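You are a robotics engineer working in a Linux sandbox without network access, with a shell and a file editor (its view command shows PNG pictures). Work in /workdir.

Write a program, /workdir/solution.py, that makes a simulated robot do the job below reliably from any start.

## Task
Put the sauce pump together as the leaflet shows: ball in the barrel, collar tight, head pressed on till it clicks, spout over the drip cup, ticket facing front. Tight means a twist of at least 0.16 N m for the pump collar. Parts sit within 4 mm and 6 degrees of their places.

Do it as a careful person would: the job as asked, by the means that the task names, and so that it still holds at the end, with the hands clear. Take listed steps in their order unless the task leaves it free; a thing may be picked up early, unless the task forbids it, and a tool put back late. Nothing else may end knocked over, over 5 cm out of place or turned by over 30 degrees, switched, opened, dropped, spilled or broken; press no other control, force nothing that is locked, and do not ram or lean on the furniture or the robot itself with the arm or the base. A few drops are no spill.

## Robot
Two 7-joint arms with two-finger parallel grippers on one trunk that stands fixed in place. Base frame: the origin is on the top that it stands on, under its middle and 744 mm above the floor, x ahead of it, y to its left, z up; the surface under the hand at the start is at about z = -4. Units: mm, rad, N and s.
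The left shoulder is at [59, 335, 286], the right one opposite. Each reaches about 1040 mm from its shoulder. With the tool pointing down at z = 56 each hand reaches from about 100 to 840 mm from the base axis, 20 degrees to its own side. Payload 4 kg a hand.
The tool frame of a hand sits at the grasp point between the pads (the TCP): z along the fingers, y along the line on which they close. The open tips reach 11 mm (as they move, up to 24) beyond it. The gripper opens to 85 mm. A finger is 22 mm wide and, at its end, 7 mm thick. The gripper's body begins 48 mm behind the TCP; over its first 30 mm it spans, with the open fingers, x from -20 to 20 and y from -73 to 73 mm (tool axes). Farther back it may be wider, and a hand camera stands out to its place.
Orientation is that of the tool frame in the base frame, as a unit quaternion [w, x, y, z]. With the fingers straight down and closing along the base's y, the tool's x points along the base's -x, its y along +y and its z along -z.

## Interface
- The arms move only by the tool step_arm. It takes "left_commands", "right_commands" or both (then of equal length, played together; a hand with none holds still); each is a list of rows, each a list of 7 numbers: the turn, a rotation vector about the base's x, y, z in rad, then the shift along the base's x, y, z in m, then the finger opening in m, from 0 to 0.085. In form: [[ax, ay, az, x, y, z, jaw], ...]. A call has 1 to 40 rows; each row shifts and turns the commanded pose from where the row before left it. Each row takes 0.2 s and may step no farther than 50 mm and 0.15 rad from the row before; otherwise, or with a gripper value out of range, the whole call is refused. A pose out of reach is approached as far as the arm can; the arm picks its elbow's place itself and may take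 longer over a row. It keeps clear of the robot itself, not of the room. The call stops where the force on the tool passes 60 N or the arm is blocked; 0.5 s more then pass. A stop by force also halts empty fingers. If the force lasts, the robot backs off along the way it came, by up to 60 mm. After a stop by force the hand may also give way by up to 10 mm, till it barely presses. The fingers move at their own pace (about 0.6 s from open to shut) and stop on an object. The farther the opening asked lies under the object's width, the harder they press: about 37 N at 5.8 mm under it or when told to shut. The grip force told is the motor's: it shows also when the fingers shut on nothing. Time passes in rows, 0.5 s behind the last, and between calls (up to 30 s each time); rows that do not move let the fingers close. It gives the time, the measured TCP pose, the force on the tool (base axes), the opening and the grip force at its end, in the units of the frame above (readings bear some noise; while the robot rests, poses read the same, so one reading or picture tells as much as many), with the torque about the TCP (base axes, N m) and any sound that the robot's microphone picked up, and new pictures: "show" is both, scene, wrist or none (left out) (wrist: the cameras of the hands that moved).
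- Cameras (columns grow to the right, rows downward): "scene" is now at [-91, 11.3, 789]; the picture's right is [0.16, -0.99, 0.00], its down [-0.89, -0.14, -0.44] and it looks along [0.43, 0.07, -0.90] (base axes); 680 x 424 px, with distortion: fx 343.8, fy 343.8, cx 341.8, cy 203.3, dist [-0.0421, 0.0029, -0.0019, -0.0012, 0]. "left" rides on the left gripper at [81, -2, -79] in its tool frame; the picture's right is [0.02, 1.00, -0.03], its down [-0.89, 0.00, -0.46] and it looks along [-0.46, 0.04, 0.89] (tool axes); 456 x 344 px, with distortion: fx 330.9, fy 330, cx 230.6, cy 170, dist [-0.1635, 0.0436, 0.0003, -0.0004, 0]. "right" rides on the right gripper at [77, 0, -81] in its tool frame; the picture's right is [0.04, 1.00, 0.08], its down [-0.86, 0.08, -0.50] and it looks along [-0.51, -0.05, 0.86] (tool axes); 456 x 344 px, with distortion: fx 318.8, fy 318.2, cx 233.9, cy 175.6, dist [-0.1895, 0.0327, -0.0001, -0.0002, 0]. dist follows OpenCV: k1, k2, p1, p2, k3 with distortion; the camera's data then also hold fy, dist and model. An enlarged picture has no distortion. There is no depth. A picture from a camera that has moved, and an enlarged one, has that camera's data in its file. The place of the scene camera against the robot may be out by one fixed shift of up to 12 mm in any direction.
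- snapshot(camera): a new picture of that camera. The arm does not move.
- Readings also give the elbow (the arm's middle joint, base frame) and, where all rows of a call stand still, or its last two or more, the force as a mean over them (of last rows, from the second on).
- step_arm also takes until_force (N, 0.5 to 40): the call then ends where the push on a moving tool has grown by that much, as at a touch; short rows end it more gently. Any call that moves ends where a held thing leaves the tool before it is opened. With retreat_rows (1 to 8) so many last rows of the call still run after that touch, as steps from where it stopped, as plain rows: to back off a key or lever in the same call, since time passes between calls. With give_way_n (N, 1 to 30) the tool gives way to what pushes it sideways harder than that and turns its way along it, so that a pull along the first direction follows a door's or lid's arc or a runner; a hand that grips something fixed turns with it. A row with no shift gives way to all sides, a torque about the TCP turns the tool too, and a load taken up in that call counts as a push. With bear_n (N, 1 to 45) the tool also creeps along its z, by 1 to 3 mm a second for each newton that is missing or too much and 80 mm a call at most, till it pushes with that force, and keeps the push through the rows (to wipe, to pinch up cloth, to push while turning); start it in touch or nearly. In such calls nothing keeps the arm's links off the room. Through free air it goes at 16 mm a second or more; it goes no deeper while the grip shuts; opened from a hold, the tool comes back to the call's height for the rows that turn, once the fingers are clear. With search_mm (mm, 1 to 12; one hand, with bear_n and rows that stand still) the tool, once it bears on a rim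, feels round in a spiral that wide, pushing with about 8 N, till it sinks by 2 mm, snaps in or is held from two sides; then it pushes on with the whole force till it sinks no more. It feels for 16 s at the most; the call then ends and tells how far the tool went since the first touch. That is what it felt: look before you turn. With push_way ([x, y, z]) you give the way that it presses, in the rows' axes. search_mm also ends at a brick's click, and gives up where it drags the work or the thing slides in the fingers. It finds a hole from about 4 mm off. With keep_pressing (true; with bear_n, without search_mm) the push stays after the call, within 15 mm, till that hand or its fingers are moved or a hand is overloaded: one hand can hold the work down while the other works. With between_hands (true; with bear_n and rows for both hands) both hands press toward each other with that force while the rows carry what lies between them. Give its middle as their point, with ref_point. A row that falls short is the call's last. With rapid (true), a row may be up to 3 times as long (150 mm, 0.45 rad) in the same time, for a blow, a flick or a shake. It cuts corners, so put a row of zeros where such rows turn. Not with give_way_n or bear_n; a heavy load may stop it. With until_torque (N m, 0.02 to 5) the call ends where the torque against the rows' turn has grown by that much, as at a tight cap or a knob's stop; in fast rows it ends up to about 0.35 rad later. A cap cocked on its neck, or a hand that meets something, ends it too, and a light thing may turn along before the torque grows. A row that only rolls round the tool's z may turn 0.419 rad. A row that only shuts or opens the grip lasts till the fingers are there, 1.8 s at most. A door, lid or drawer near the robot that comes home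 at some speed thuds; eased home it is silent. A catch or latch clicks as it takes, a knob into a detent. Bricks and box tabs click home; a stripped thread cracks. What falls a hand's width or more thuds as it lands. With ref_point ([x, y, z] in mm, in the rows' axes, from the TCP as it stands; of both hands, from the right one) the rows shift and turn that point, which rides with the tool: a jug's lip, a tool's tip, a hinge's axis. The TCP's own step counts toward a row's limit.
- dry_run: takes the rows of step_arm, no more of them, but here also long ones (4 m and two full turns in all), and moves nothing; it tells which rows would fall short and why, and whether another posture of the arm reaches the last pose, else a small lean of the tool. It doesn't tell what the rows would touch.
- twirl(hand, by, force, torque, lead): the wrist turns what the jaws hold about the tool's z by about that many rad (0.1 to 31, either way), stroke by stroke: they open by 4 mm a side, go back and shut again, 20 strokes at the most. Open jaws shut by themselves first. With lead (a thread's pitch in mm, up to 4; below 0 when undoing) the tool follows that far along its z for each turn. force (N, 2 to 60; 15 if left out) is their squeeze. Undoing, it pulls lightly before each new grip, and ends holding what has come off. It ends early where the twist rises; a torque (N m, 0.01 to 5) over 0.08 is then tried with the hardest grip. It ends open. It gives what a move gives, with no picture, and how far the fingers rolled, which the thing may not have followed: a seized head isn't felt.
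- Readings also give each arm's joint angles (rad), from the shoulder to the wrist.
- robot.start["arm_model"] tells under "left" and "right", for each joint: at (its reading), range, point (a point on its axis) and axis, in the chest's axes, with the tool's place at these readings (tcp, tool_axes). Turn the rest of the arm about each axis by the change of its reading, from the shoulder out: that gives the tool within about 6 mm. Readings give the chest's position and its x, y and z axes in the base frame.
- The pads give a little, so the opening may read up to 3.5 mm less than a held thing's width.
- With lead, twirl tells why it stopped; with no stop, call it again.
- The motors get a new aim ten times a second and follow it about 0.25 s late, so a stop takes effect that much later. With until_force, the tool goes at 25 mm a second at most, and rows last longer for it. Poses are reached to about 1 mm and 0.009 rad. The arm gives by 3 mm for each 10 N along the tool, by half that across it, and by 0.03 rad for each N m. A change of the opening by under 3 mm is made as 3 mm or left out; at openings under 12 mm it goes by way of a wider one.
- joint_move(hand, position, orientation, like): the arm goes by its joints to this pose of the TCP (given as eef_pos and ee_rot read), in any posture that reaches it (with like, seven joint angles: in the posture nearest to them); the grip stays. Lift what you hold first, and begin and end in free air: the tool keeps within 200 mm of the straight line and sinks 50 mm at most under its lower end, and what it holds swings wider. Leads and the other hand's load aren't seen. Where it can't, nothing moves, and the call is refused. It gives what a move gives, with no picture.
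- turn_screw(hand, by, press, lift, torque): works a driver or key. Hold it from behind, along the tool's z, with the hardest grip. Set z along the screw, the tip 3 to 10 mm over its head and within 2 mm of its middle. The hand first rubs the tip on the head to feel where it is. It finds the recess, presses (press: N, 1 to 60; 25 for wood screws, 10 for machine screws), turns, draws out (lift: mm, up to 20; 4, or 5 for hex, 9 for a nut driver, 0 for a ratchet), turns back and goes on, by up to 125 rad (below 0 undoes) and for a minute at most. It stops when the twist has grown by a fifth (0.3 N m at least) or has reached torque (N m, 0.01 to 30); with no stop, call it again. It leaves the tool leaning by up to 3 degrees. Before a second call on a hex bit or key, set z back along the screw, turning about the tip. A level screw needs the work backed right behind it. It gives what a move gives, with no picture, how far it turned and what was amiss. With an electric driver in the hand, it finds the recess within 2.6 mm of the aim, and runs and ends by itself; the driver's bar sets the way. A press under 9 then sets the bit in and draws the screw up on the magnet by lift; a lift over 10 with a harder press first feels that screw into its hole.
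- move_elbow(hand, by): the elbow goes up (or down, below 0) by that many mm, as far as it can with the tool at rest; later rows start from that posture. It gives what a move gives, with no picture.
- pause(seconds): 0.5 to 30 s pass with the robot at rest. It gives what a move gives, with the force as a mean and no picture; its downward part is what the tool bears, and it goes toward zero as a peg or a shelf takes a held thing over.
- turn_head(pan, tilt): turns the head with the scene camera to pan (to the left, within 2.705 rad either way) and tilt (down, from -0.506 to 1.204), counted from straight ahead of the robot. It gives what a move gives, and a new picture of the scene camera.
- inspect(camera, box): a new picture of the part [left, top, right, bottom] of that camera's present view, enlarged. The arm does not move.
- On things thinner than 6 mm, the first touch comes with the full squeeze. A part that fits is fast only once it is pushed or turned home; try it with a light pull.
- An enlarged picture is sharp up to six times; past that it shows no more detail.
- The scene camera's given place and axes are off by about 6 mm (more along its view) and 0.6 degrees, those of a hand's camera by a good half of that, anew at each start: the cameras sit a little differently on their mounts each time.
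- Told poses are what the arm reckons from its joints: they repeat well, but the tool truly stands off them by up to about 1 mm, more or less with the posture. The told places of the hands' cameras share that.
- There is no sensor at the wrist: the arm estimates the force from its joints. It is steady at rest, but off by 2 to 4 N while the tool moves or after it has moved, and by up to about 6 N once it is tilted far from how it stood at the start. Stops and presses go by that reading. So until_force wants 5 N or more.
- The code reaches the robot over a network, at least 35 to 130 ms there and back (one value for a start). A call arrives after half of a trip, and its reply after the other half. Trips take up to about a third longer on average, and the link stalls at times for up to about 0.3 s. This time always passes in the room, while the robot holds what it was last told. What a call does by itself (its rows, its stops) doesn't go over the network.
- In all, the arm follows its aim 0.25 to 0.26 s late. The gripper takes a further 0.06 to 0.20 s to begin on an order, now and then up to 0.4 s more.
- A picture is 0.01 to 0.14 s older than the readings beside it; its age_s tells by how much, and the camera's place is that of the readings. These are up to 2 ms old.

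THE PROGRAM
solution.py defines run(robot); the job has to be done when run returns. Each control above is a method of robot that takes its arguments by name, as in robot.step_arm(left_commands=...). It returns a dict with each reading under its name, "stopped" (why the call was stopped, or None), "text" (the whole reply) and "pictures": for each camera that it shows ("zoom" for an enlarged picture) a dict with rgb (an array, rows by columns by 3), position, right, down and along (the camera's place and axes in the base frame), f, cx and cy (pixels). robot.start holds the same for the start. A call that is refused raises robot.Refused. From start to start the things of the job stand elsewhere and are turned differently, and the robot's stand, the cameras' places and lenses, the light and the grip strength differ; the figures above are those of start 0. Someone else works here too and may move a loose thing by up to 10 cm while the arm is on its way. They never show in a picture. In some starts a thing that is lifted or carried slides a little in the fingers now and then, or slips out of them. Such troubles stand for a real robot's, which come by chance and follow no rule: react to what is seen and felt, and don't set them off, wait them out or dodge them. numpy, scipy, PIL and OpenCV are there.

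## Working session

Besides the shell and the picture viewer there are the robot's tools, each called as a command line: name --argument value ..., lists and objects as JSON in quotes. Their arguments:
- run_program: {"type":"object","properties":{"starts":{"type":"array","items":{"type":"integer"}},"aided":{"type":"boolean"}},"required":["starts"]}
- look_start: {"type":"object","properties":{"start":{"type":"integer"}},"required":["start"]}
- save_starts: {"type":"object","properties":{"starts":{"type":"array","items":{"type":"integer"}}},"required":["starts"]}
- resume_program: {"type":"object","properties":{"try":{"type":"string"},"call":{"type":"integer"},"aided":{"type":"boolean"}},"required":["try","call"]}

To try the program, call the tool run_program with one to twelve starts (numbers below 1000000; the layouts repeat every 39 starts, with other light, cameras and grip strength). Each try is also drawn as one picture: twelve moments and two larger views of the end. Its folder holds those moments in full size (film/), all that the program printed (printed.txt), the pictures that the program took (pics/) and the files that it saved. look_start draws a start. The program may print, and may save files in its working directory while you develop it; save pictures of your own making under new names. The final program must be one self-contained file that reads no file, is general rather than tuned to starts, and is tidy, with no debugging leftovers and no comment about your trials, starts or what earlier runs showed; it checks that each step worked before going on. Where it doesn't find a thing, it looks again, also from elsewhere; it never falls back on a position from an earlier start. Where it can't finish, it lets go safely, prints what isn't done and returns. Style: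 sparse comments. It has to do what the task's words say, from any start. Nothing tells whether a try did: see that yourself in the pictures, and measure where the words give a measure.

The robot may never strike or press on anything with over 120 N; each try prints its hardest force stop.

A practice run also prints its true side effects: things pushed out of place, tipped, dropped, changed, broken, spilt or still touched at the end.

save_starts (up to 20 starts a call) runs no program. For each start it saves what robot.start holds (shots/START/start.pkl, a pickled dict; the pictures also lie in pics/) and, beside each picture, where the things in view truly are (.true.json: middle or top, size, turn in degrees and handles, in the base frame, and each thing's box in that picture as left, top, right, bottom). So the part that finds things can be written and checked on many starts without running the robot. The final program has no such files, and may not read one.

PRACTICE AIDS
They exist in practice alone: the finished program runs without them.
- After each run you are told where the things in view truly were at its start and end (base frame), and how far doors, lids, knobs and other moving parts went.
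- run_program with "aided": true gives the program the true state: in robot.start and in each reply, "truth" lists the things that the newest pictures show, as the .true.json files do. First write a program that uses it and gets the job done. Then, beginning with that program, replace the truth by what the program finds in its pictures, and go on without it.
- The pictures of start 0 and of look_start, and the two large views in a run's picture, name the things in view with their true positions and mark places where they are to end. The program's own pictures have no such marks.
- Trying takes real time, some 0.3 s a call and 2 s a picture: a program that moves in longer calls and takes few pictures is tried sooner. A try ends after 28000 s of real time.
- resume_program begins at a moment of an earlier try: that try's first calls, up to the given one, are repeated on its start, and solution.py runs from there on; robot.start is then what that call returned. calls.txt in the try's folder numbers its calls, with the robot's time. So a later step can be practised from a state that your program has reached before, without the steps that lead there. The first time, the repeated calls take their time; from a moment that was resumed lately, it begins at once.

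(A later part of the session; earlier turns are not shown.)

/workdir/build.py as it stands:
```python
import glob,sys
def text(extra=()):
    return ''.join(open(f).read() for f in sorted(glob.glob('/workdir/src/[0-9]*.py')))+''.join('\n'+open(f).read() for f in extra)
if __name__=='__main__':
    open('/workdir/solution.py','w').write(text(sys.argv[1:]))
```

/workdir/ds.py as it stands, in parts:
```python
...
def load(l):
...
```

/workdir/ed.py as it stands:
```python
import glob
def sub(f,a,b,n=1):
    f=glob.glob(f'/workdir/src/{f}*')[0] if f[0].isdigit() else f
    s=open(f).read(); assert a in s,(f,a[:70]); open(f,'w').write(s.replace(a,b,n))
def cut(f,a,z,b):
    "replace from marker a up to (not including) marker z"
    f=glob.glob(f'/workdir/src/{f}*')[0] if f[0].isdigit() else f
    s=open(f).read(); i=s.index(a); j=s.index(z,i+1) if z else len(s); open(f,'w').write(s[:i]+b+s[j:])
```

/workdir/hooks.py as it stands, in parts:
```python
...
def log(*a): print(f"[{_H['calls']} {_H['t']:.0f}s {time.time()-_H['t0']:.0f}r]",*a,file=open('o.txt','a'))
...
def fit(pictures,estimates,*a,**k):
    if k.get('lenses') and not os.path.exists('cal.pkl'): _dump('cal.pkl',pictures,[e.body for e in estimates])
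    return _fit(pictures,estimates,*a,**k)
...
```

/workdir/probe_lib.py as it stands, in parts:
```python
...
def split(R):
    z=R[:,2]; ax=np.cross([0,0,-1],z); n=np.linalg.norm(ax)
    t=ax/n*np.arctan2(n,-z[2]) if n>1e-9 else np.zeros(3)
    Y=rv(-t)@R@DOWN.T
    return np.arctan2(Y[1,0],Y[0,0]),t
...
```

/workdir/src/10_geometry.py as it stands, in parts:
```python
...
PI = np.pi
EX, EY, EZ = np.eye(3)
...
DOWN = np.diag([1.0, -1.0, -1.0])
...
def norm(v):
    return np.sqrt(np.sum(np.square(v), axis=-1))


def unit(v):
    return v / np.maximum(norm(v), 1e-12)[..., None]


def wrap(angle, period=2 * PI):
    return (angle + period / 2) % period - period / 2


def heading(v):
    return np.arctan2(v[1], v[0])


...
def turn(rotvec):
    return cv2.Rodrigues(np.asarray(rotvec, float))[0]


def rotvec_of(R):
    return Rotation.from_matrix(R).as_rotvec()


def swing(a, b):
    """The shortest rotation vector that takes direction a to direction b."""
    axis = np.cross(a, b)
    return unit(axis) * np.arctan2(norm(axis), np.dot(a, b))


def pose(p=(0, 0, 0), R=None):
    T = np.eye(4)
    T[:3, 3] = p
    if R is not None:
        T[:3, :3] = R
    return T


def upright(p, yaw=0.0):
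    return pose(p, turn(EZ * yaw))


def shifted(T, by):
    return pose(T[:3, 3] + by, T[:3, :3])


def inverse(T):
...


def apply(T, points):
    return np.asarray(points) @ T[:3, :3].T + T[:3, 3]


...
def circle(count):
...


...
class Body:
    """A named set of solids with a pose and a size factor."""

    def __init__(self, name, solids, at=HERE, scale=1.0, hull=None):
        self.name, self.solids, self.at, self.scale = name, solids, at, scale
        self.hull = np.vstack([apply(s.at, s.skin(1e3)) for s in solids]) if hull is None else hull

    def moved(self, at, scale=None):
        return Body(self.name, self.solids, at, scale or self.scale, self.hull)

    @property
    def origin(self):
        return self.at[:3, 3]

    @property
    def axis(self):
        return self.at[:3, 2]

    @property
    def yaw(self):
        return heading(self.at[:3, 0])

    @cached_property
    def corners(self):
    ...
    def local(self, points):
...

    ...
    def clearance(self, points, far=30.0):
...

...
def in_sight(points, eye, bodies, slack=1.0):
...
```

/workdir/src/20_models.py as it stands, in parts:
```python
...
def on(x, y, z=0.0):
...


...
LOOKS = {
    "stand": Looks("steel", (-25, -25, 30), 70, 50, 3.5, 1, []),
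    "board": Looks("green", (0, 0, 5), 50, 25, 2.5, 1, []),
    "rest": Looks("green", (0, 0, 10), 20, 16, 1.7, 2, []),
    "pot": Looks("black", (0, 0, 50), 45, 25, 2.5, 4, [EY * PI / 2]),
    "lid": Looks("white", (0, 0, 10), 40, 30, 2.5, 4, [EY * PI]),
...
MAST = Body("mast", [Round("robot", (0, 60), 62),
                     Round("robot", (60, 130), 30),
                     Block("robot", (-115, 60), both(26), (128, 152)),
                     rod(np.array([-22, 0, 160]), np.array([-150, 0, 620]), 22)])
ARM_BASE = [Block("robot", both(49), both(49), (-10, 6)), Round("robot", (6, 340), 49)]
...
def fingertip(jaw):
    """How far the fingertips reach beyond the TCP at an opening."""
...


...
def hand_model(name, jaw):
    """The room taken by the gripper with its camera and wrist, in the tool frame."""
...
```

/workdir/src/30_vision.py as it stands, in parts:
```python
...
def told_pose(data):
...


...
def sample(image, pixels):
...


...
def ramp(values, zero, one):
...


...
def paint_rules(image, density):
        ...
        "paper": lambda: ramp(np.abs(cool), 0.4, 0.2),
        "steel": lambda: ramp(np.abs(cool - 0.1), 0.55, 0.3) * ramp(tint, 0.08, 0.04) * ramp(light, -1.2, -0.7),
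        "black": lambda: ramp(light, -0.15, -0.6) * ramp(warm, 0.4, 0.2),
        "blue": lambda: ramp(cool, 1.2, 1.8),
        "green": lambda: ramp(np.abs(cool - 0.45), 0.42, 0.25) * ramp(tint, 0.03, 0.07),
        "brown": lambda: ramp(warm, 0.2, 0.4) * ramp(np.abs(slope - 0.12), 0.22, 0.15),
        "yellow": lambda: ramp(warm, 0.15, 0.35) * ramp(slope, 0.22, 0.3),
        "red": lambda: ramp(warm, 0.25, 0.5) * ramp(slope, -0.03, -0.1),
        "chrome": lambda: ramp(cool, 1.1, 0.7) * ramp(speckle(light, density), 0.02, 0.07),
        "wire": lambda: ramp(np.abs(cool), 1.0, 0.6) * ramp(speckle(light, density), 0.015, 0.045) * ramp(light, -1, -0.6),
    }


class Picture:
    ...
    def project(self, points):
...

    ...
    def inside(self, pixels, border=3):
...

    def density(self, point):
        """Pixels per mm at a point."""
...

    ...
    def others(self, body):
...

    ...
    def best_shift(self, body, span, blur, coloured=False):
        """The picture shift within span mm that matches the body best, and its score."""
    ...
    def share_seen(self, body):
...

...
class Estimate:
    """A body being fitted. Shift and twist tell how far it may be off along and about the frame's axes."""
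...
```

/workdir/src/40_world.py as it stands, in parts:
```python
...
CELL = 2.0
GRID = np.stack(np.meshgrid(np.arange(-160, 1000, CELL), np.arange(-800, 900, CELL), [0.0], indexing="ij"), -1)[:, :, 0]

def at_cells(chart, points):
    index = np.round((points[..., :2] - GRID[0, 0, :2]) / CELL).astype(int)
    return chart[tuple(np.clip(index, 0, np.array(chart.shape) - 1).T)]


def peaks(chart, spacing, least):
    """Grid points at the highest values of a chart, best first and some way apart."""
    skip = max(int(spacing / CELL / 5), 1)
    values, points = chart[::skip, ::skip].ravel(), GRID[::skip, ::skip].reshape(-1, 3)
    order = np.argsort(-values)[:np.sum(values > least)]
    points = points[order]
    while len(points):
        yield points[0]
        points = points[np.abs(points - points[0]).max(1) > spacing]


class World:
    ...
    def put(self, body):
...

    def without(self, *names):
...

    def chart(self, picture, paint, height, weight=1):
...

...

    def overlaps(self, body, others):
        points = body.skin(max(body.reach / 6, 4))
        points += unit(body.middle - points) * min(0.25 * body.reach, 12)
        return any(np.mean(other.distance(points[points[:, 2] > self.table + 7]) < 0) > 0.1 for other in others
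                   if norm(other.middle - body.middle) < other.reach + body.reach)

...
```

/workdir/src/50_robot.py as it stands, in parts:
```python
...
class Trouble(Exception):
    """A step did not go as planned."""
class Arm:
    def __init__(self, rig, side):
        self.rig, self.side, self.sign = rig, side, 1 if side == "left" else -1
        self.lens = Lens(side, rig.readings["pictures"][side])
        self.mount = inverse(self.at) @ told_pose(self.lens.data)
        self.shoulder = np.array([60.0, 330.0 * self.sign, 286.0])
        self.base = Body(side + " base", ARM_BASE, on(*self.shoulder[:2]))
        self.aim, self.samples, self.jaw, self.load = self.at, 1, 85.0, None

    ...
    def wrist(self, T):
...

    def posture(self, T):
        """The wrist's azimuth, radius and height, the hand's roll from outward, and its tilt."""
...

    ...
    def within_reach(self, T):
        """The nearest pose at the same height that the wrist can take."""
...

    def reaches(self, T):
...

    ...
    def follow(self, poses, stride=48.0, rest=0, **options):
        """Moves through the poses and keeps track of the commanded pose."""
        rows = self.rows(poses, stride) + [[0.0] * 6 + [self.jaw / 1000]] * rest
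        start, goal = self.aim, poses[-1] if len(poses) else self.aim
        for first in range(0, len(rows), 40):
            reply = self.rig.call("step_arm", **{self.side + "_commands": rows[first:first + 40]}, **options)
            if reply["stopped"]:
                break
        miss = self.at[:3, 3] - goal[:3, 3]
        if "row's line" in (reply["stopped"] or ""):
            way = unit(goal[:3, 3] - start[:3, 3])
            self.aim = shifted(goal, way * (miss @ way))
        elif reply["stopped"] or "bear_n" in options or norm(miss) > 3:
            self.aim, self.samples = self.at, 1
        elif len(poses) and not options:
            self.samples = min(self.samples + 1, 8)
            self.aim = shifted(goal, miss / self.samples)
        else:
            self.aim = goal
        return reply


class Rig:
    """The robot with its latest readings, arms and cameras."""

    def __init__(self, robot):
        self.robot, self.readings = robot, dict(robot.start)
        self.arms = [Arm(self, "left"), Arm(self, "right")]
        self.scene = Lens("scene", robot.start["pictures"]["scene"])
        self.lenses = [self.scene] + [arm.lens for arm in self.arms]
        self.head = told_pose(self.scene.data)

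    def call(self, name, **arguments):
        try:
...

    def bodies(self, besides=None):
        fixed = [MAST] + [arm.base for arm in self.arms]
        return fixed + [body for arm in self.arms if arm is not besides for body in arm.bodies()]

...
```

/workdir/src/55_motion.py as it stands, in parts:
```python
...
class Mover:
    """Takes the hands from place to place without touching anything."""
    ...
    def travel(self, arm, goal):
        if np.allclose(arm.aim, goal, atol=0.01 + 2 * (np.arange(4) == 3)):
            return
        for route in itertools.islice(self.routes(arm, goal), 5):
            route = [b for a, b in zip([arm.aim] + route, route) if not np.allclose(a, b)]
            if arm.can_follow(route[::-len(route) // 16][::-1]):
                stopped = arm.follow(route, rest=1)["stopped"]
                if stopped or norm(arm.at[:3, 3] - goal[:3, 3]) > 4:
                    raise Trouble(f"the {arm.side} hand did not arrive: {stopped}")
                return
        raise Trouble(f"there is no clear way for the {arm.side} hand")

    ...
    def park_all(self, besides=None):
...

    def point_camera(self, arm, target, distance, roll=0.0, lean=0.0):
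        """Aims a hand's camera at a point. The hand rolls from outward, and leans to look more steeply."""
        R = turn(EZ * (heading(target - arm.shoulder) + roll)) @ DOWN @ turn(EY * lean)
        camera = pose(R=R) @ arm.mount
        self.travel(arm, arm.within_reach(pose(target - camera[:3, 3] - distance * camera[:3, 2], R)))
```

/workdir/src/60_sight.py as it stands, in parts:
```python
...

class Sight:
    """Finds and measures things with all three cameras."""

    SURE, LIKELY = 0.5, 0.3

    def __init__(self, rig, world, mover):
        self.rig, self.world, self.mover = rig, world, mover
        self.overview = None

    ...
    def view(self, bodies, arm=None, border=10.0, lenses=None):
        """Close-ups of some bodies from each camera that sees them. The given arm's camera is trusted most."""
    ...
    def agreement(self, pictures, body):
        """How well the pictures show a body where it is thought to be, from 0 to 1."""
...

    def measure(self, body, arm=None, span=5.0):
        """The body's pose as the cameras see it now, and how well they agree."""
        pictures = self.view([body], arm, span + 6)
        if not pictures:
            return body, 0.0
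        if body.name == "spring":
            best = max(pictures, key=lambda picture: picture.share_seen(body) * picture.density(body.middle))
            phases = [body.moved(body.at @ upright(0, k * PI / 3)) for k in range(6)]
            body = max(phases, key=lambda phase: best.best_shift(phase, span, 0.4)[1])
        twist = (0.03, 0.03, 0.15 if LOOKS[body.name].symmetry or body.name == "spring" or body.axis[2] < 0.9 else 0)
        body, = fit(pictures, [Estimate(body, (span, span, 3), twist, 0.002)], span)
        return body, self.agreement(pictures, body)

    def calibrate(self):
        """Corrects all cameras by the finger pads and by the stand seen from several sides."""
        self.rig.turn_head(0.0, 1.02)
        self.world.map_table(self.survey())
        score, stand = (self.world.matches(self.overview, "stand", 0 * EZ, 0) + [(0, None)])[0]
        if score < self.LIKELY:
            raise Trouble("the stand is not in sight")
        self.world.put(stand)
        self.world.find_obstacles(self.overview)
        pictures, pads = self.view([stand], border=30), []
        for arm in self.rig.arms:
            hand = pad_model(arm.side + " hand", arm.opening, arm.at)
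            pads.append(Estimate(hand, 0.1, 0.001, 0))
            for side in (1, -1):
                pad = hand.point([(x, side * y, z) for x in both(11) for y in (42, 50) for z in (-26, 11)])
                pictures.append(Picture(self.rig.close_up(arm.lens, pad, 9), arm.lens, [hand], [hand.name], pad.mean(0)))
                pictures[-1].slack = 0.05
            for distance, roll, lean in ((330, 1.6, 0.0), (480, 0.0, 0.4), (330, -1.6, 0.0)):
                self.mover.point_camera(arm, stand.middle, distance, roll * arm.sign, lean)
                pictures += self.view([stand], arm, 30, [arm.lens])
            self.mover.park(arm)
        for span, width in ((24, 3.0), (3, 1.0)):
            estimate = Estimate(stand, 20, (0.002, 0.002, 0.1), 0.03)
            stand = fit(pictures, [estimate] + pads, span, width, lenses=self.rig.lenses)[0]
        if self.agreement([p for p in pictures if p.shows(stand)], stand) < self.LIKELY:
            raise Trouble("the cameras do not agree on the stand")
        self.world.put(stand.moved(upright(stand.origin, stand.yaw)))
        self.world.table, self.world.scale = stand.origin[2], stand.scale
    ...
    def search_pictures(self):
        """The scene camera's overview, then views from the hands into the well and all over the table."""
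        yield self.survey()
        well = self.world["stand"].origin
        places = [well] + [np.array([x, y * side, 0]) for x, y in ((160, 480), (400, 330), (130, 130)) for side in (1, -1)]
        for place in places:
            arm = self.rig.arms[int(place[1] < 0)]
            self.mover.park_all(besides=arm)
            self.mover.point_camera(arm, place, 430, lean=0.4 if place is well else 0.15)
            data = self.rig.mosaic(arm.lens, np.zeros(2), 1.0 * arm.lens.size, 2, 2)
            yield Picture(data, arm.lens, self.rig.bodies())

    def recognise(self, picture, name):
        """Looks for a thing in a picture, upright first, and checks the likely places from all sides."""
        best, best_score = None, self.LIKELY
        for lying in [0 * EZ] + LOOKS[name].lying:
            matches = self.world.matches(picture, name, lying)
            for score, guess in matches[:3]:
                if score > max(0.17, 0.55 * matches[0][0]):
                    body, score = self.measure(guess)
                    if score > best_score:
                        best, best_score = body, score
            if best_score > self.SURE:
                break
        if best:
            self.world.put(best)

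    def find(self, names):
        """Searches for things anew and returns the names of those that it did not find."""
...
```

View /workdir/v/a.png

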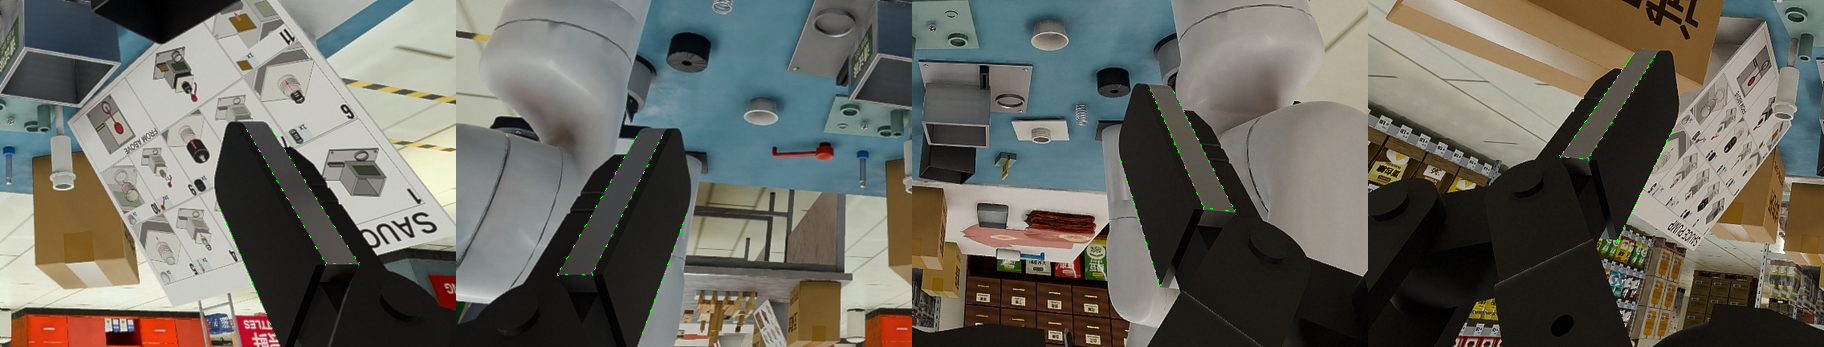

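```bash
cd /workdir && cat > src/70_plan.py <<'E'
# ---------------------------------------------------------------- choosing a hand and a grip

# Where a part is held: the point between the pads, the closing direction, the width there,
# and how far down the part the fingertips go. Later entries are for tight places.
Hold = namedtuple("Hold", "point across width floor")
HOLDS = {
    "pot": [Hold((0, 48.4, 92), EY, 3, 80)],
    "lid": [Hold((0, 0, 20), EY, 39.9, 11)],
    "barrel": [Hold((0, 0, 124), EY, 30, 118)],
    "ball": [Hold((0, 0, 6.65), EY, 13.3, 3)],
    "spring": [Hold((0, 0, 30), EY, 20.8, 22)],
    "plunger": [Hold((0, 0, 46), EY, 11.5, 32), Hold((0, 0, 53), EY, 11.5, 46)],
    "collar": [Hold((0, 0, 24), EY, 50.4, 17), Hold((0, 0, 28), EY, 50.4, 24)],
    "head": [Hold((0, 0, 17), EY, 32.5, 8)],
    "cup": [Hold((0, 0, 22), EY, 51.5, 11)],
    "ticket": [Hold((0, 0, 37), EX, 3.6, 28)],
}
PAD = 11.0
TILTS = np.radians([0, 12, -12, 24, -24, 36, -36, 47, -47])

Grip = namedtuple("Grip", "cost tool width jaw")
Plan = namedtuple("Plan", "cost arm grip pick place")


def is_upright(body):
    return body.axis[2] > 0.9


def symmetry_of(name):
    return 1 if name == "ticket" else LOOKS[name].symmetry


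def spins(at, symmetry):
    count = symmetry or 24
    return [at @ upright(0, 2 * PI * k / count) for k in range(count)]


def nearest_spin(at, like, symmetry):
    """A pose turned about its own axis, within a symmetry, to come nearest to another."""
    R = at[:3, :3].T @ like[:3, :3]
    angle = np.arctan2(R[1, 0] - R[0, 1], R[0, 0] + R[1, 1])
    return at @ upright(0, angle - wrap(angle, 2 * PI / symmetry) if symmetry else angle)


def pad_spot(depth, tilt, jaw):
    """The point between the pads that lies depth above their lowest corner and well inside them."""
    cos, sin = np.cos(tilt), max(abs(np.sin(tilt)), 1e-6)
    inset = min(PAD, depth * max(1 / (cos + sin), 0.35 / sin))
    return np.array([np.sign(tilt) * (inset - PAD), 0, fingertip(jaw) - (depth - inset * sin) / cos])


def grips_on(body):
    """The ways to hold a body as it lies, with the tool's pose in the body's frame, plainest first."""
    grips = []
    for rank, hold in enumerate(HOLDS[body.name]):
        point, width = np.multiply(hold.point, body.scale), hold.width * body.scale
        down, depth = -EZ, point[2] - hold.floor * body.scale
        if not is_upright(body):
            down, depth = -body.at[2, :3], min(body.point(hold.point)[2] - body.foot - 2, 12)
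        if abs(down @ hold.across) > 0.3:
            continue
        for side, tilt, gap, aside in itertools.product((1, -1), TILTS, (7, 3), (0, -5, 5)):
            y, spot = side * hold.across, pad_spot(depth, tilt, width) + aside * EX
            z = turn(y * tilt) @ unit(down - y * (down @ y))
            R = np.column_stack([np.cross(y, z), y, z])
            cost = 4 * rank + 10 * tilt ** 2 + 2 * abs(tilt) + 0.5 * (7 - gap) + abs(aside)
            if not aside or abs(spot[0]) <= 6:
                grips.append(Grip(cost, pose(point - R @ spot, R), width, max(width + 2 * gap, 12.5)))
    return sorted(grips, key=lambda grip: grip.cost)


class Planner:
    def __init__(self, rig, world, mover):
        self.rig, self.world, self.mover = rig, world, mover
        self.failures = []

    def effort(self, arm, T):
        """How awkward a pose is for an arm."""
        roll, stretch = abs(arm.posture(T)[3]), norm(arm.wrist(T))
        if roll > 2.7 or not (arm.reaches(T) and arm.reaches(shifted(T, 50 * EZ))):
            return np.inf
        cost = 6 * ramp(roll, 1.5, 2.7) ** 2 + 3 * ramp(stretch, 640, 720) ** 2 + 3 * ramp(stretch, 320, 256) ** 2
        cost += sum(8 * ramp(np.abs(T - F)[:3, :3].max(), 0.7, 0) for side, F in self.failures
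                    if side == arm.side and norm((T - F)[:2, 3]) < 30)
        return cost + 0.1 * roll + 0.2 * np.abs(T - arm.aim)[:3, :3].max() + 0.001 * norm((T - arm.aim)[:3, 3])

    def crowding(self, T, jaw, ignored):
        """How near a hand at a pose comes to other things, and how much they block its camera."""
        hand, bodies = hand_model("hand", jaw).moved(T), self.world.without(*ignored)
        points = np.vstack([body.cloud for body in bodies])
        room = hand.clearance(points[points[:, 2] > hand.foot - 0.3])
        room = min([room] + [hand.clearance(body.cloud) - 10 for body in self.rig.fixtures])
        if room < 1.5:
            return np.inf
        tips = hand.point(circle(8) * 10 + EZ * fingertip(jaw))
        hidden = ~in_sight(tips, hand.point((80, 0, -80)) + 30 * EZ, bodies, 15)
        return 14 * ramp(room, 16, 1.5) ** 2 + 3 * hidden.mean()

    def best_pose(self, arm, poses, jaw, ignored, limit=np.inf):
        """The cheapest of some tool poses, as (cost, pose)."""
        best = limit, None
        for effort, T in sorted(((self.effort(arm, T), T) for T in poses), key=lambda entry: entry[0]):
            if effort >= best[0]:
                break
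            cost = effort + self.crowding(T, jaw, ignored)
            if cost < best[0]:
                best = cost, T
        return best

    def best_arm(self, poses, jaw, ignored):
        options = [(*self.best_pose(arm, poses, jaw, ignored), arm) for arm in self.rig.arms]
        _, T, arm = min(options, key=lambda entry: entry[0])
        if T is None:
            raise Trouble("neither hand can get there")
        return arm, T

    def plan(self, body, seat):
        """The best way to take a body from where it lies to a seat, if there is one."""
        best = Plan(np.inf, None, None, None, None)
        stances = spins(body.at, symmetry_of(body.name) if abs(body.axis[2]) > 0.9 else 1)
        for grip, arm in itertools.product(grips_on(body), self.rig.arms):
            if grip.cost >= best.cost:
                break
            picks = [at @ grip.tool for at in stances]
            first, pick = self.best_pose(arm, picks, grip.jaw, [body.name], best.cost - grip.cost)
            if pick is not None:
                second, place = self.best_pose(arm, seat.tool_poses(grip), grip.jaw, [body.name], best.cost - grip.cost - first)
                if place is not None:
                    best = Plan(grip.cost + first + second, arm, grip, pick, place)
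        return best if best.arm else None


E
cat > src/80_task.py <<'E'
# ---------------------------------------------------------------- the job

# The leaflet's steps: the part, the thing that takes it and its place there; the heights over that place
# at which it is lined up and at which it first comes to rest; and the push in N that it is set in with.
Step = namedtuple("Step", "part parent place hovers rests push")
STEPS = [
    Step("pot", "stand", (0, 0, 5.3), [90], 0, 6),
    Step("lid", "pot", (0, 0, 95.2), [20], 0, 6),
    Step("barrel", "lid", (0, 0, -85.5), [128, 72], 0, 6),
    Step("ball", "barrel", (0, 0, 59), [84], 0, 6),
    Step("spring", "barrel", (0, 0, 75), [66], 0, 6),
    Step("plunger", "barrel", (0, 0, 109.5), [32], 12, 16),
    Step("collar", "lid", (0, 0, 17.2), [86], 8, 6),
    Step("head", "plunger", (0, 0, 58.2), [20], 8, 6),
    Step("cup", "stand", (-95, 0, 5.3), [18], 0, 6),
    Step("ticket", "stand", (-48.6, -100, 7), [24], 0, 6),
]
PARTS = [step.part for step in STEPS]
TOUCH = 6.0


class Seat:
    """The pose that a part is to take, and the height that the fingers have to stay above."""

    def __init__(self, step, at, symmetry, rim):
        self.step, self.at, self.symmetry, self.rim = step, at, symmetry, rim

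    def tool_pose(self, at, tool, jaw):
        T = at @ tool
        return shifted(T, EZ * max(0, self.rim + 1.5 - hand_model("hand", jaw).moved(T).foot))

    def tool_poses(self, grip):
        return [self.tool_pose(at, grip.tool, grip.width) for at in spins(self.at, self.symmetry)]

    def miss(self, body):
        """How far a body is off: sideways, upward and in angle."""
        error = inverse(nearest_spin(self.at, body.at, self.symmetry)) @ body.at
        middle = body.local(body.middle)
        offset = apply(error, middle) - middle
        return norm(offset[:2]), offset[2], norm(rotvec_of(error[:3, :3]))


class Job:
    def __init__(self, robot):
        self.rig, self.world = Rig(robot), World()
        self.mover = Mover(self.rig, self.world)
        self.sight = Sight(self.rig, self.world, self.mover)
        self.planner = Planner(self.rig, self.world, self.mover)
        self.done, self.busy = [], None

    def seat(self, step):
        parent = self.world[step.parent]
        depth = min(step.place[2], parent.hull[:, 2].max()) - parent.hull[:, 2].max()
        origin, yaw = parent.point(step.place - depth * EZ) + EZ * depth * parent.scale, parent.yaw
        if step.part == "head":
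            yaw = heading(origin - self.seat(STEPS[PARTS.index("cup")]).at[:3, 3])
        rim = parent.top if step.parent == "barrel" else self.world.table
        return Seat(step, upright(origin, yaw), symmetry_of(step.part), rim)

    def free_seats(self, body):
        step = Step(body.name, None, None, [20], 0, TOUCH)
        spots = self.world.free_spots(self.sight.overview, norm(body.hull[:, :2]).max() + 30, body.name)
        return [Seat(step, pose(spot), 0, self.world.table) for spot in spots]

    def use(self, arm, jaw):
        self.mover.park_all(besides=arm)
        self.busy, arm.jaw = arm, jaw

    def pick(self, name, seats):
        """Takes a part in a grip that suits the first seat that it can be brought to."""
        for _ in range(4):
            body = self.world[name]
            plans = ((self.planner.plan(body, seat), seat) for seat in seats)
            plan, seat = next((entry for entry in plans if entry[0]), (None, None))
            if plan is None:
                raise Trouble(f"there is no way to grip the {name}")
            arm, grip = plan.arm, plan.grip
            lift = EZ * (body.top + 20 - hand_model("hand", grip.jaw).moved(plan.pick).foot)
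            self.use(arm, grip.jaw)
            self.mover.travel(arm, shifted(plan.pick, lift))
            seen = self.sight.refresh(name, arm)
            symmetry = symmetry_of(name)
            target = nearest_spin(seen.at, body.at, symmetry) @ inverse(body.at) @ plan.pick
            if is_near(shifted(target, lift), arm.aim, 4, 0.1):
                break
        else:
            raise Trouble(f"the {name} does not stay in one place")
        arm.follow([shifted(target, lift)])
        if arm.lower(target, TOUCH + 2) > 2:
            raise Trouble(f"the fingers met something on their way to the {name}")
        arm.set_jaw(max(grip.width - 6, 0))
        if not arm.is_gripping or abs(arm.opening - grip.width) > 4:
            raise Trouble(f"the fingers missed the {name}")
        arm.load = seen.moved(inverse(target) @ seen.at)
        del self.world.bodies[name]
        arm.follow([shifted(target, lift)], stride=12)
        return plan, seat

    def line_up(self, arm, seat, place, height):
        """Holds the part over its seat, measures both, and returns the seat and the tool's pose at it."""
        for attempt in range(5):
            at = nearest_spin(seat.at, place @ arm.load.at, seat.symmetry)
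            hover = shifted(at, EZ * height * self.world.scale) @ inverse(arm.load.at)
            settled = attempt and is_near(hover, arm.aim, 1.5, 0.02)
            if is_near(hover, shifted(arm.aim, EZ * (hover - arm.aim)[2, 3]), 10, 0.2):
                arm.follow([hover], stride=15, rest=1)
            else:
                self.mover.travel(arm, hover)
            if not arm.is_gripping:
                raise Trouble(f"the {arm.load.name} slipped out")
            if settled:
                return seat, seat.tool_pose(at, inverse(arm.load.at), arm.opening)
            self.sight.measure_held(arm, seat.step.parent)
            seat = self.seat(seat.step) if seat.step.parent else seat
        raise Trouble(f"the {arm.load.name} does not line up")

    def place(self, arm, seat, place, jaw):
        step = seat.step
        for attempt in range(3):
            for height in step.hovers[-1:] if attempt else step.hovers:
                seat, place = self.line_up(arm, seat, place, height)
            falls = seat.miss(arm.load.moved(place @ arm.load.at))[1] > 1
            bottom = place if falls else shifted(place, -4 * EZ)
            arm.lower(bottom, TOUCH)
            if attempt and arm.at[2, 3] - place[2, 3] > step.rests + 2:
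                arm.follow([], rest=2, bear_n=8, search_mm=3, push_way=[0, 0, -1])
            if arm.at[2, 3] - place[2, 3] <= step.rests + 2:
                break
            arm.follow([shifted(arm.aim, 8 * EZ)])
        else:
            raise Trouble(f"the {step.part} does not go in")
        if step.push > TOUCH:
            arm.lower(bottom, step.push)
        self.let_go(arm, jaw)
        if falls:
            self.world.put(self.world[step.part].moved(seat.at))

    def let_go(self, arm, jaw):
        body, arm.load = arm.held, None
        self.world.put(body)
        arm.set_jaw(jaw)
        arm.follow([shifted(arm.aim, EZ * max(body.top + 20 - arm.bodies()[0].foot, 20))], stride=15, rest=1)

    def carry(self, name, seats):
        plan, seat = self.pick(name, seats)
        self.place(plan.arm, seat, plan.place, plan.grip.jaw)

    def from_above(self, point, jaw, ignored):
        """Brings a hand's fingertips straight over a point, and returns the arm and its pose at the point."""
        poses = [at @ pose(EZ * fingertip(jaw), DOWN) for at in spins(pose(point), 0)]
        arm, T = self.planner.best_arm(poses, jaw, ignored)
        self.use(arm, arm.jaw)
        return arm, T

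    def tighten(self):
        collar = self.world["collar"]
        hold, neck = HOLDS["collar"][0], self.world["lid"].point((0, 0, 27.8))
        width = hold.width * collar.scale
        arm, T = self.from_above(np.r_[neck[:2], collar.point(EZ * hold.floor)[2]], width, ["collar", "plunger"])
        arm.jaw = width + 14
        self.mover.travel(arm, shifted(T, 35 * EZ))
        if arm.lower(T, TOUCH + 2) > 2:
            raise Trouble("the fingers met something on their way to the collar")
        reply = self.rig.call("twirl", hand=arm.side, by=20, force=25, torque=0.4, lead=4)
        arm.aim, arm.samples, arm.jaw = arm.at, 1, min(arm.opening, 85.0)
        arm.follow([shifted(arm.aim, 40 * EZ)], stride=15, rest=1)
        return "rose to the torque" in reply["text"]

    def press(self, name):
        """Presses a part home from the top with shut fingertips."""
        body = self.world[name]
        arm, T = self.from_above(body.point(EZ * body.hull[:, 2].max()), 0, [name])
        self.mover.travel(arm, shifted(T, 20 * EZ))
        arm.set_jaw(0)
        arm.lower(shifted(T, -3 * EZ), TOUCH)
        for force in (20, 32, 45):
            if arm.follow([], rest=8, bear_n=force).get("heard"):
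                break
        arm.follow([shifted(T, 25 * EZ)], stride=15)
        arm.set_jaw(60)

    def clear_way(self, step):
        """Puts aside the loose parts that lie where this one has to go."""
        ghost = self.world[step.part].moved(self.seat(step).at)
        for body in self.world.without(step.part, *self.done):
            if body.name in PARTS and ghost.clearance(body.cloud * (1, 1, 0) + EZ * ghost.foot) < 4 and step.parent == "stand":
                self.carry(body.name, self.free_seats(body))

    def install(self, step):
        name, tight = step.part, False
        for _ in range(8):
            try:
                body = self.sight.refresh(name, self.busy)
                aside, above, angle = self.seat(step).miss(body)
                log('miss',name,round(aside,1),round(above,1),round(np.degrees(angle),1))
                if aside > 4 or angle > 0.08 or above > step.rests + 3:
                    self.clear_way(step)
                    self.carry(name, [self.seat(step)] + self.free_seats(body))
                elif name == "collar" and not tight:
                    tight = self.tighten()
                elif above > 3:
                    self.press(name)
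                else:
                    self.done.append(name)
                    return
            except Trouble as trouble:
                log('TROUBLE',trouble); raise
        raise Trouble(f"the {name} could not be put in its place")

    def run(self):
        self.sight.calibrate()
        self.sight.find(["board", "pot", "lid", "barrel", "collar", "head", "cup", "ticket", "plunger", "spring", "ball"])
        for step in STEPS:
            self.install(step)
        self.mover.park_all()


def run(robot):
    Job(robot).run()
E
python3 - <<'E'
from ed import *
sub('10','def apply(T','''def is_near(a, b, distance, angle):
    return norm(a[:3, 3] - b[:3, 3]) < distance and norm(rotvec_of(a[:3, :3].T @ b[:3, :3])) < angle


def apply(T''')
sub('55','if np.allclose(arm.aim, goal, atol=0.01 + 2 * (np.arange(4) == 3)):\n            return','''if is_near(arm.aim, goal, 3, 0.03):
            return''')
sub('55','route = [b for a, b in zip([arm.aim] + route, route) if not np.allclose(a, b)]','route = [b for a, b in zip([arm.aim] + route, route) if not is_near(a, b, 0.01, 1e-4)]')
sub('50','''        fixed = [MAST] + [arm.base for arm in self.arms]
        return fixed + ''','''        return self.fixtures + ''')
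sub('50','''        self.base = Body(side + " base", ARM_BASE, on(*self.shoulder[:2]))
''','')
sub('50','''        self.head = told_pose(self.scene.data)
''','''        self.head = told_pose(self.scene.data)
        self.fixtures = [MAST] + [Body(arm.side + " base", ARM_BASE, on(*arm.shoulder[:2])) for arm in self.arms]
''')
sub('50','''    @property
    def held(self):''','''    @property
    def is_gripping(self):
        return self.opening > self.jaw + 1.2

    @property
    def held(self):''')
sub('50','''            self.aim = goal
        return reply
''','''            self.aim = goal
        return reply

    def set_jaw(self, jaw):
        self.jaw = float(jaw)
        self.follow([], rest=2)

    def lower(self, goal, force):
        """Goes to the goal or to a touch, and returns how far it stayed above the goal."""
        self.follow([goal], stride=5, until_force=force)
        return self.at[2, 3] - goal[2, 3]
''')
sub('30','''        "chrome": lambda''','''        "mirror": lambda: np.full_like(light, 0.7),
        "chrome": lambda''')
sub('40','''    def overlaps(''','''    def free_spots(self, picture, radius, name):
        """Bare places on the table, first those that are roomy and near to both arms."""
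        bare = cv2.medianBlur((self.chart(picture, "table", 0) > 0.5).astype(np.uint8), 5)
        for body in self.without(name):
            bare[cells(body.cloud)] = 0
        room = CELL * cv2.distanceTransform(bare, cv2.DIST_L2, 3)
        merit = (room > radius) * (1000 + 3 * np.minimum(room, radius + 40) - norm(GRID - (300, 0, 0)))
        return [spot + EZ * self.table for spot in itertools.islice(peaks(merit, 70, 0), 10)]

    def overlaps(''')
cut('40','def at_cells','def peaks','''def cells(points):
    index = np.round((points[..., :2] - GRID[0, 0, :2]) / CELL).astype(int)
    return tuple(np.clip(index, 0, np.array(GRID.shape[:2]) - 1).T)


''')
cut('60','    def measure(','    def calibrate(','''    def measure(self, body, arm=None, span=5.0):
        """The body's pose as the cameras see it now, how well they agree, and how many good views there were."""
        pictures = self.view([body], arm, span + 6)
        if not pictures:
            return body, 0.0, 0
        if body.name == "spring":
            best = max(pictures, key=lambda picture: picture.share_seen(body) * picture.density(body.middle))
            phases = [body.moved(body.at @ upright(0, k * PI / 3)) for k in range(6)]
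            body = max(phases, key=lambda phase: best.best_shift(phase, span, 0.4)[1])
        twist = (0, 0, 0) if body.name == "ball" else (0.03, 0.03, 0.15)
        body, = fit(pictures, [Estimate(body, (span, span, 3), twist, 0.002, pose(body.middle))], span)
        if body.name == "ticket":
            body = print_to_front(pictures, body)
        return body, self.agreement(pictures, body), sum(picture.share_seen(body) > 0.4 for picture in pictures)

    def measure_held(self, arm, parent):
        """Measures how a part sits in the fingers, together with the thing that is to take it."""
        frame = arm.at @ on(0, 0, fingertip(arm.opening) - 8)
        twist = (0, 0, 0) if arm.load.name == "ball" else (0.01, 0.06, 0.02)
        estimates = [Estimate(arm.held, (4, 0.4, 4), twist, 0.002, frame)]
        if parent:
            body = self.world[parent]
            estimates.append(Estimate(body, (1, 1, 0.5), (0.003, 0.003, 0.01), 0.001, pose(body.middle)))
        pictures = self.view([estimate.body for estimate in estimates], arm)
        held, *others = fit(pictures, estimates, 5.0)
        if self.agreement(pictures, held) < self.LIKELY:
            raise Trouble(f"the {held.name} is not seen in the fingers")
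        arm.load = held.moved(inverse(arm.at) @ held.at)
        for body in others:
            self.world.put(body)

    def look_down_on(self, body):
        """Measures a body with a hand's camera from straight above it."""
        arm = min(self.rig.arms, key=lambda arm: norm(body.middle - arm.shoulder) + 0.3 * norm(body.middle - arm.aim[:3, 3]))
        self.mover.park_all(besides=arm)
        arm.jaw = 85.0
        self.mover.point_camera(arm, body.middle, 270, slant=0.0)
        return self.measure(body, arm)

    def refresh(self, name, arm=None):
        """Measures a thing again, and searches for it if it is not where it was."""
        if name in self.world.bodies:
            body, score, views = self.measure(self.world[name], arm)
            if score < self.LIKELY or not views:
                body, score, views = self.look_down_on(self.world[name])
            if score >= self.LIKELY:
                self.world.put(body)
                return body
        if self.find([name]):
            raise Trouble(f"the {name} is nowhere to be seen")
        return self.world[name]

''')
sub('60','class Sight:','''def print_to_front(pictures, ticket):
    """Turns the ticket's frame so that its print faces along minus x."""
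    vote = 0.0
    for picture in pictures:
        facing = unit(picture.eye - ticket.middle) @ ticket.at[:3, 0]
        face = ticket.point([(2 * np.sign(facing), y, z) for y in range(-20, 21, 2) for z in range(16, 39, 2)])
        pixels = picture.project(face)
        seen = picture.inside(pixels) & in_sight(face, picture.eye, picture.others(ticket))
        if abs(facing) > 0.15 and seen.mean() > 0.3:
            light = sample(picture.image, pixels[seen])[:, 1]
            ink = np.mean(light < 0.7 * np.percentile(light, 85))
            log('ink',picture.lens.name,round(facing,2),round(seen.mean(),2),round(ink,2))
            vote += facing * seen.mean() * (ramp(ink, 0.03, 0.15) - 0.5)
    return ticket.moved(ticket.at @ upright(0, PI)) if vote > 0 else ticket


class Sight:''')
cut('55','    def point_camera',None,'''    def point_camera(self, arm, target, distance, roll=0.0, slant=0.4):
        """Aims a hand's camera at a point, at a slant from straight down and with the hand rolled from outward."""
        R = turn(EZ * (heading(target - arm.shoulder) + roll)) @ turn(EY * slant) @ DOWN
        R = R @ turn(swing(arm.mount[:3, 2], EZ))
        camera = pose(R=R) @ arm.mount @ arm.lens.fix
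        self.travel(arm, arm.within_reach(pose(target - camera[:3, 3] - distance * camera[:3, 2], R)))


''')
sub('60','''for distance, roll, lean in ((330, 1.6, 0.0), (480, 0.0, 0.4), (330, -1.6, 0.0)):
                self.mover.point_camera(arm, stand.middle, distance, roll * arm.sign, lean)''','''for distance, roll, slant in ((330, 1.6, 0.5), (480, 0.0, 0.1), (330, -1.6, 0.5)):
                self.mover.point_camera(arm, stand.middle, distance, roll * arm.sign, slant)''')
sub('60','lean=0.4 if place is well else 0.15','slant=0.1 if place is well else 0.35')
sub('60','''                    body, score = self.measure(guess)
                    if score > best_score:
''','''                    body, score, views = self.measure(guess)
                    if views < 2 and score > best_score:
                        body, score, views = self.look_down_on(body)
                    if score > best_score and body.foot > self.world.table - 4:
''')
E
python3 build.py hooks.py && python3 -c "import solution"
cat > o.sh <<'E'
#!/bin/bash
# o.sh RUN START [from-pattern]
f=$(ls -d /workdir/runs/$1*_start$2 | tail -1)/o.txt
sed -n "/${3:-.}/,\$p" $f | sed -E 's/ at \[[^]]*\]//; s/\/-?[0-9.]+@/@/g; s/ +/ /g; s/\[ /\[/g; s/heard: None//; s/step_arm //; s/until_force/uf/; s/stop: the push on[^h]*/STOP /' | cut -c1-${W:-170}
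E
chmod +x o.sh
```

```text
(no output)
```

run_program --starts '[0]' --aided true

```text
start 0: the program crashed; ended at 247 s after 248 calls; force stops 0; side effects: none; picture: runs/020_start0/film.png
truly, at the start (base frame, mm): square sauce pot middle [421.0, 352.0, 45.0], turned -25.0 degrees; sauce pot lid middle [225.0, 323.0, 10.0], turned -176.0 degrees; pump barrel middle [436.0, -41.0, 64.0], turned -121.0 degrees; valve ball middle [370.0, -92.0, 8.0], turned 73.0 degrees; pump spring middle [150.0, 214.0, 13.0], turned -60.0 degrees; pump plunger middle [396.0, -234.0, 29.0], turned -157.0 degrees; drip cup middle [205.0, -68.0, 8.0], turned -104.0 degrees; oyster sauce ticket middle [314.0, 524.0, 23.0], turned 71.0 degrees; pump collar middle [106.0, 84.0, 11.0], turned -159.0 degrees; pump head middle [284.0, -221.0, 9.0], turned -71.0 degrees; tasting cups carton middle [714.0, 575.0, 92.0], turned -100.0 degrees; ticket rest middle [314.0, 524.0, 3.0], turned -109.0 degrees; draining board middle [376.0, -82.0, 17.0], turned -90.0 degrees; leaflet middle [600.0, 99.0, 132.0], turned -100.0 degrees; child shirts carton middle [613.0, 958.0, 91.0], turned -97.0 degrees
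truly, at the end (base frame, mm): square sauce pot middle [370.0, 167.0, 51.0], turned -96.0 degrees; sauce pot lid middle [371.0, 168.0, 109.0], turned 174.0 degrees; pump barrel middle [371.0, 169.0, 75.0], turned -111.0 degrees; pump spring middle [182.0, 132.0, 13.0], turned -57.0 degrees; pump plunger middle [396.0, -234.0, 29.0], turned -157.0 degrees; drip cup middle [205.0, -68.0, 8.0], turned -104.0 degrees; oyster sauce ticket middle [314.0, 524.0, 23.0], turned 71.0 degrees; pump collar middle [106.0, 84.0, 11.0], turned -159.0 degrees; pump head middle [284.0, -221.0, 9.0], turned -71.0 degrees; ticket rest middle [314.0, 524.0, 3.0], turned -109.0 degrees
Traceback (most recent call last):
  File "solution.py", line 1746, in run
    Job(robot).run()
    ~~~~~~~~~~~~~~^^
  File "solution.py", line 1741, in run
    self.install(step)
    ~~~~~~~~~~~~^^^^^^
  File "solution.py", line 1725, in install
    self.carry(name, [self.seat(step)] + self.free_seats(body))
    ~~~~~~~~~~^^^^^^^^^^^^^^^^^^^^^^^^^^^^^^^^^^^^^^^^^^^^^^^^^
  File "solution.py", line 1672, in carry
    plan, seat = self.pick(name, seats)
                 ~~~~~~~~~^^^^^^^^^^^^^
  File "solution.py", line 1608, in pick
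    seen = self.sight.refresh(name, arm)
  File "solution.py", line 1315, in refresh
    body, score, views = self.look_down_on(self.world[name])
                         ~~~~~~~~~~~~~~~~~^^^^^^^^^^^^^^^^^^
  File "solution.py", line 1307, in look_down_on
    self.mover.point_camera(arm, body.middle, 270, slant=0.0)
    ~~~~~~~~~~~~~~~~~~~~~~~^^^^^^^^^^^^^^^^^^^^^^^^^^^^^^^^^^
  File "solution.py", line 1211, in point_camera
    self.travel(arm, arm.within_reach(pose(target - camera[:3, 3] - distance * camera[:3, 2], R)))
    ~~~~~~~~~~~^^^^^^^^^^^^^^^^^^^^^^^^^^^^^^^^^^^^^^^^^^^^^^^^^^^^^^^^^^^^^^^^^^^^^^^^^^^^^^^^^^^
  File "solution.py", line 1193, in travel
    raise Trouble(f"there is no clear way for the {arm.side} hand")
<run_path>.Trouble: there is no clear way for the left hand
```

```bash
cd /workdir && ./o.sh 020 0 ink
```

```text
[90 65s 110r] ink scene 0.19 1.0 0.0
[90 65s 110r] ink left 0.39 1.0 0.0
[90 65s 110r] ink right -0.24 1.0 0.34
[90 65s 110r] m11 ticket 0.57 s0.64@1.0 l0.58@1.0 r0.44@1.0 tilt 1.2 err [0.7 1.1 -1.3]
[93 65s 112r] m12 plunger 0.64 s0.65@1.0 l0.59@1.0 r0.65@1.0 tilt 0.1 err [-0.4 -0.1 0.1]
[96 65s 115r] m13 spring 0.61 s0.61@1.0 l0.64@1.0 r0.55@1.0 tilt 0.2 err [-0.2 0.8 0.1]
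[99 65s 117r] m14 ball 0.58 s0.76@1.0 l0.48@1.0 r0.51@1.0 tilt 0.0 err [-0.8 0.2 -0.7]
[102 65s 118r] m15 pot 0.90 s0.91@1.0 l0.90@1.0 r0.87@0.8 tilt 0.4 err [-0.2 -1.9 -1. ]
[102 65s 118r] miss pot 191.1 -7.0 18.8
[107 91s 123r] m16 pot 0.87 s0.90@0.7 l0.87@0.9 r0.86@0.8 tilt 0.5 err [-0.8 -0.4 0.5]
[109 94s 126r] left {'uf': 8.0} pos [376.4, 371.4, 98.1] F [-0.3, 0.6, 0.5] open 16.3 stop: 
[116 100s 134r] m17 pot 0.79 s0.82@0.8 l0.73@0.6 r0.80@0.9 tilt 0.1 err [-0.9 0.2 1. ]
[118 106s 141r] left {'uf': 6.0} pos [374.8, 213.8, 103.8] F [-0.9, 0.5, 1.5] open 2.9 stop: stopped in row 19 (left hand): the force on the tool changed by as muc 
[123 109s 144r] m18 pot 0.85 s0.90@0.6 l0.79@0.8 r0.88@0.8 tilt 0.3 err [-0.1 0.8 0.1]
[123 109s 144r] miss pot 0.5 0.0 0.3
[126 109s 146r] m19 lid 0.82 s0.83@1.0 l0.85@0.3 r0.81@1.0 tilt 0.1 err [0.2 0.2 -0. ]
[126 109s 146r] miss lid 213.2 -98.8 10.0
[134 127s 160r] m20 lid 0.75 s0.71@0.6 l0.79@0.8 r0.74@0.9 tilt 0.1 err [-0.2 -0.2 0.3]
[136 131s 162r] right {'uf': 8.0} pos [225.7, 322.2, 29.4] F [0.1, 0.7, -1.4] open 53.2 stop: 
[143 137s 170r] m21 lid 0.73 s0.79@0.6 l0.67@0.4 r0.72@0.9 tilt 0.0 err [-0.6 0. 0.7]
[145 140s 174r] right {'uf': 6.0} pos [370.7, 168.3, 128.9] F [-0.7, 0.1, -0.1] open 39.1 stop: stopped in row 5 (right hand): the force on the tool changed by as muc 
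[150 143s 177r] m22 lid 0.73 s0.77@0.8 l0.75@0.6 r0.68@0.9 tilt 0.2 err [-0.1 0.3 0.3]
[150 143s 177r] miss lid 1.0 -0.4 0.2
[151 143s 178r] m23 barrel 0.72 l0.72@0.1 tilt 1.2 err [-0.9 -2.3 -0.7]
[156 146s 182r] m24 barrel 0.65 s0.59@0.8 l0.82@0.9 r0.59@1.0 tilt 0.1 err [-0.3 -0.6 0.6]
[156 146s 182r] miss barrel 220.0 -10.6 0.1
[161 149s 185r] m25 barrel 0.61 s0.56@0.8 l0.83@0.9 r0.53@1.0 tilt 0.0 err [-0.4 -0.6 0.7]
[163 152s 187r] right {'uf': 8.0} pos [435.7, -41.5, 139.7] F [-0.8, 0.0, -1.0] open 44.1 stop: 
[170 158s 197r] m26 barrel 0.54 s0.51@0.7 l0.76@0.8 r0.42@0.8 tilt 0.2 err [0.3 -0.4 0.5]
[175 161s 202r] m27 barrel 0.55 s0.50@0.6 l0.76@0.6 r0.43@0.7 tilt 0.3 err [-0.3 -0.1 1.1]
[177 166s 208r] right {'uf': 6.0} pos [370.6, 168.8, 150.9] F [-0.5, -0.5, 0.2] open 28.3 stop: stopped in row 15 (right hand): the force on the tool changed by as mu 
[182 169s 211r] m28 barrel 0.44 s0.36@0.6 l0.65@0.6 r0.39@0.7 tilt 1.4 err [-0.6 -0.1 -0.1]
[182 169s 211r] miss barrel 1.9 -0.4 1.4
[183 169s 212r] m29 ball 0.77 s0.77@1.0 tilt 0.0 err [0.9 0.5 -2.6]
[183 169s 212r] miss ball 260.1 -70.6 0.0
[187 173s 216r] m30 ball 0.75 s0.73@1.0 r0.75@1.0 tilt 0.0 err [-2. 0.5 -2.2]
[189 176s 217r] right {'uf': 8.0} pos [368.0, -91.4, 27.0] F [-0.3, -0.5, -0.5] open 26.4 stop: 
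[196 182s 226r] m31 ball 0.69 s0.21@0.3 l0.00@0.3 r0.79@0.9 tilt 0.1 err [-0.6 -0.3 0.7]
[200 184s 228r] m32 ball 0.71 s0.24@0.3 l0.00@0.3 r0.79@1.0 tilt 0.0 err [-0.4 -0.2 0.9]
[202 187s 231r] right {'uf': 6.0} pos [369.8, 167.6, 163.9] F [0.0, 0.1, -1.0] open 13.1 stop: 
[232 215s 262r] m33 ball 0.42 s0.09@0.4 l0.57@0.5 tilt 0.0 err [-215.3 45.9 -71.6]
[232 215s 262r] miss ball 220.2 -71.0 0.0
[240 235s 280r] m34 ball 0.00 s0.00@0.0 l0.00@0.4 r0.00@0.1 tilt 0.0 err [-215.9 46.7 -72. ]
[244 247s 289r] DRY left hand would fall short: row 12, 13 (row 12: the arm would meet the robot's body; short by 83.0 mm and 0.0 rad; no clear posture reaches the last p
[245 247s 289r] DRY left hand would fall short: row 13, 14 (row 13: the arm would meet the robot's body; short by 75.0 mm and 0.0 rad; no clear posture reaches the last p
[246 247s 289r] DRY left hand would fall short: row 4, 5, 6, 7, 8, 9, 10, 11, 12, 13, 14 (row 4: joint 6 at its end (1 is at the shoulder); short by 36.0 mm and 0.244 rad
[247 247s 290r] DRY left hand would fall short: row 3, 4, 5, 6, 7, 8, 9, 10, 11, 12, 13, 14, 15, 16 (row 3: joint 6 at its end (1 is at the shoulder); short by 32.0 mm an
[248 247s 290r] DRY left hand would fall short: row 2, 3, 4, 5, 6, 7, 8, 9, 10, 11, 12, 13, 14, 15, 16 (row 2: joint 6 at its end (1 is at the shoulder); short by 51.0 mm
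[248 247s 290r] TROUBLE there is no clear way for the left hand
```

```bash
cd /workdir && cat > mv.py <<'E'
import sys,glob,cv2,numpy as np
# mv.py RUN:START:n,n,.. ...
ims=[];k=0.8
for a in sys.argv[1:]:
    if a.startswith('k='): k=float(a[2:]); continue
    r,s,ns=a.split(':'); d=sorted(glob.glob(f'/workdir/runs/{int(r):03d}*_start{s}'))[-1]
    for n in ns.split(','):
        im=cv2.imread(f'{d}/m/{n}.jpg'); ims.append(cv2.resize(im,None,fx=k,fy=k,interpolation=cv2.INTER_AREA))
W=int(1370*k)*(2 if k<0.7 else 1); rows=[[]]
for im in ims:
    if sum(i.shape[1] for i in rows[-1])+im.shape[1]>W and rows[-1]: rows.append([])
    rows[-1].append(im)
rows=[np.hstack(r) for r in rows]; W=max(r.shape[1] for r in rows)
cv2.imwrite('/workdir/v/a.png',np.vstack([np.pad(r,((0,0),(0,W-r.shape[1]),(0,0))) for r in rows]))
E
python3 mv.py 20:0:27,28,31
```

```text
(no output)
```

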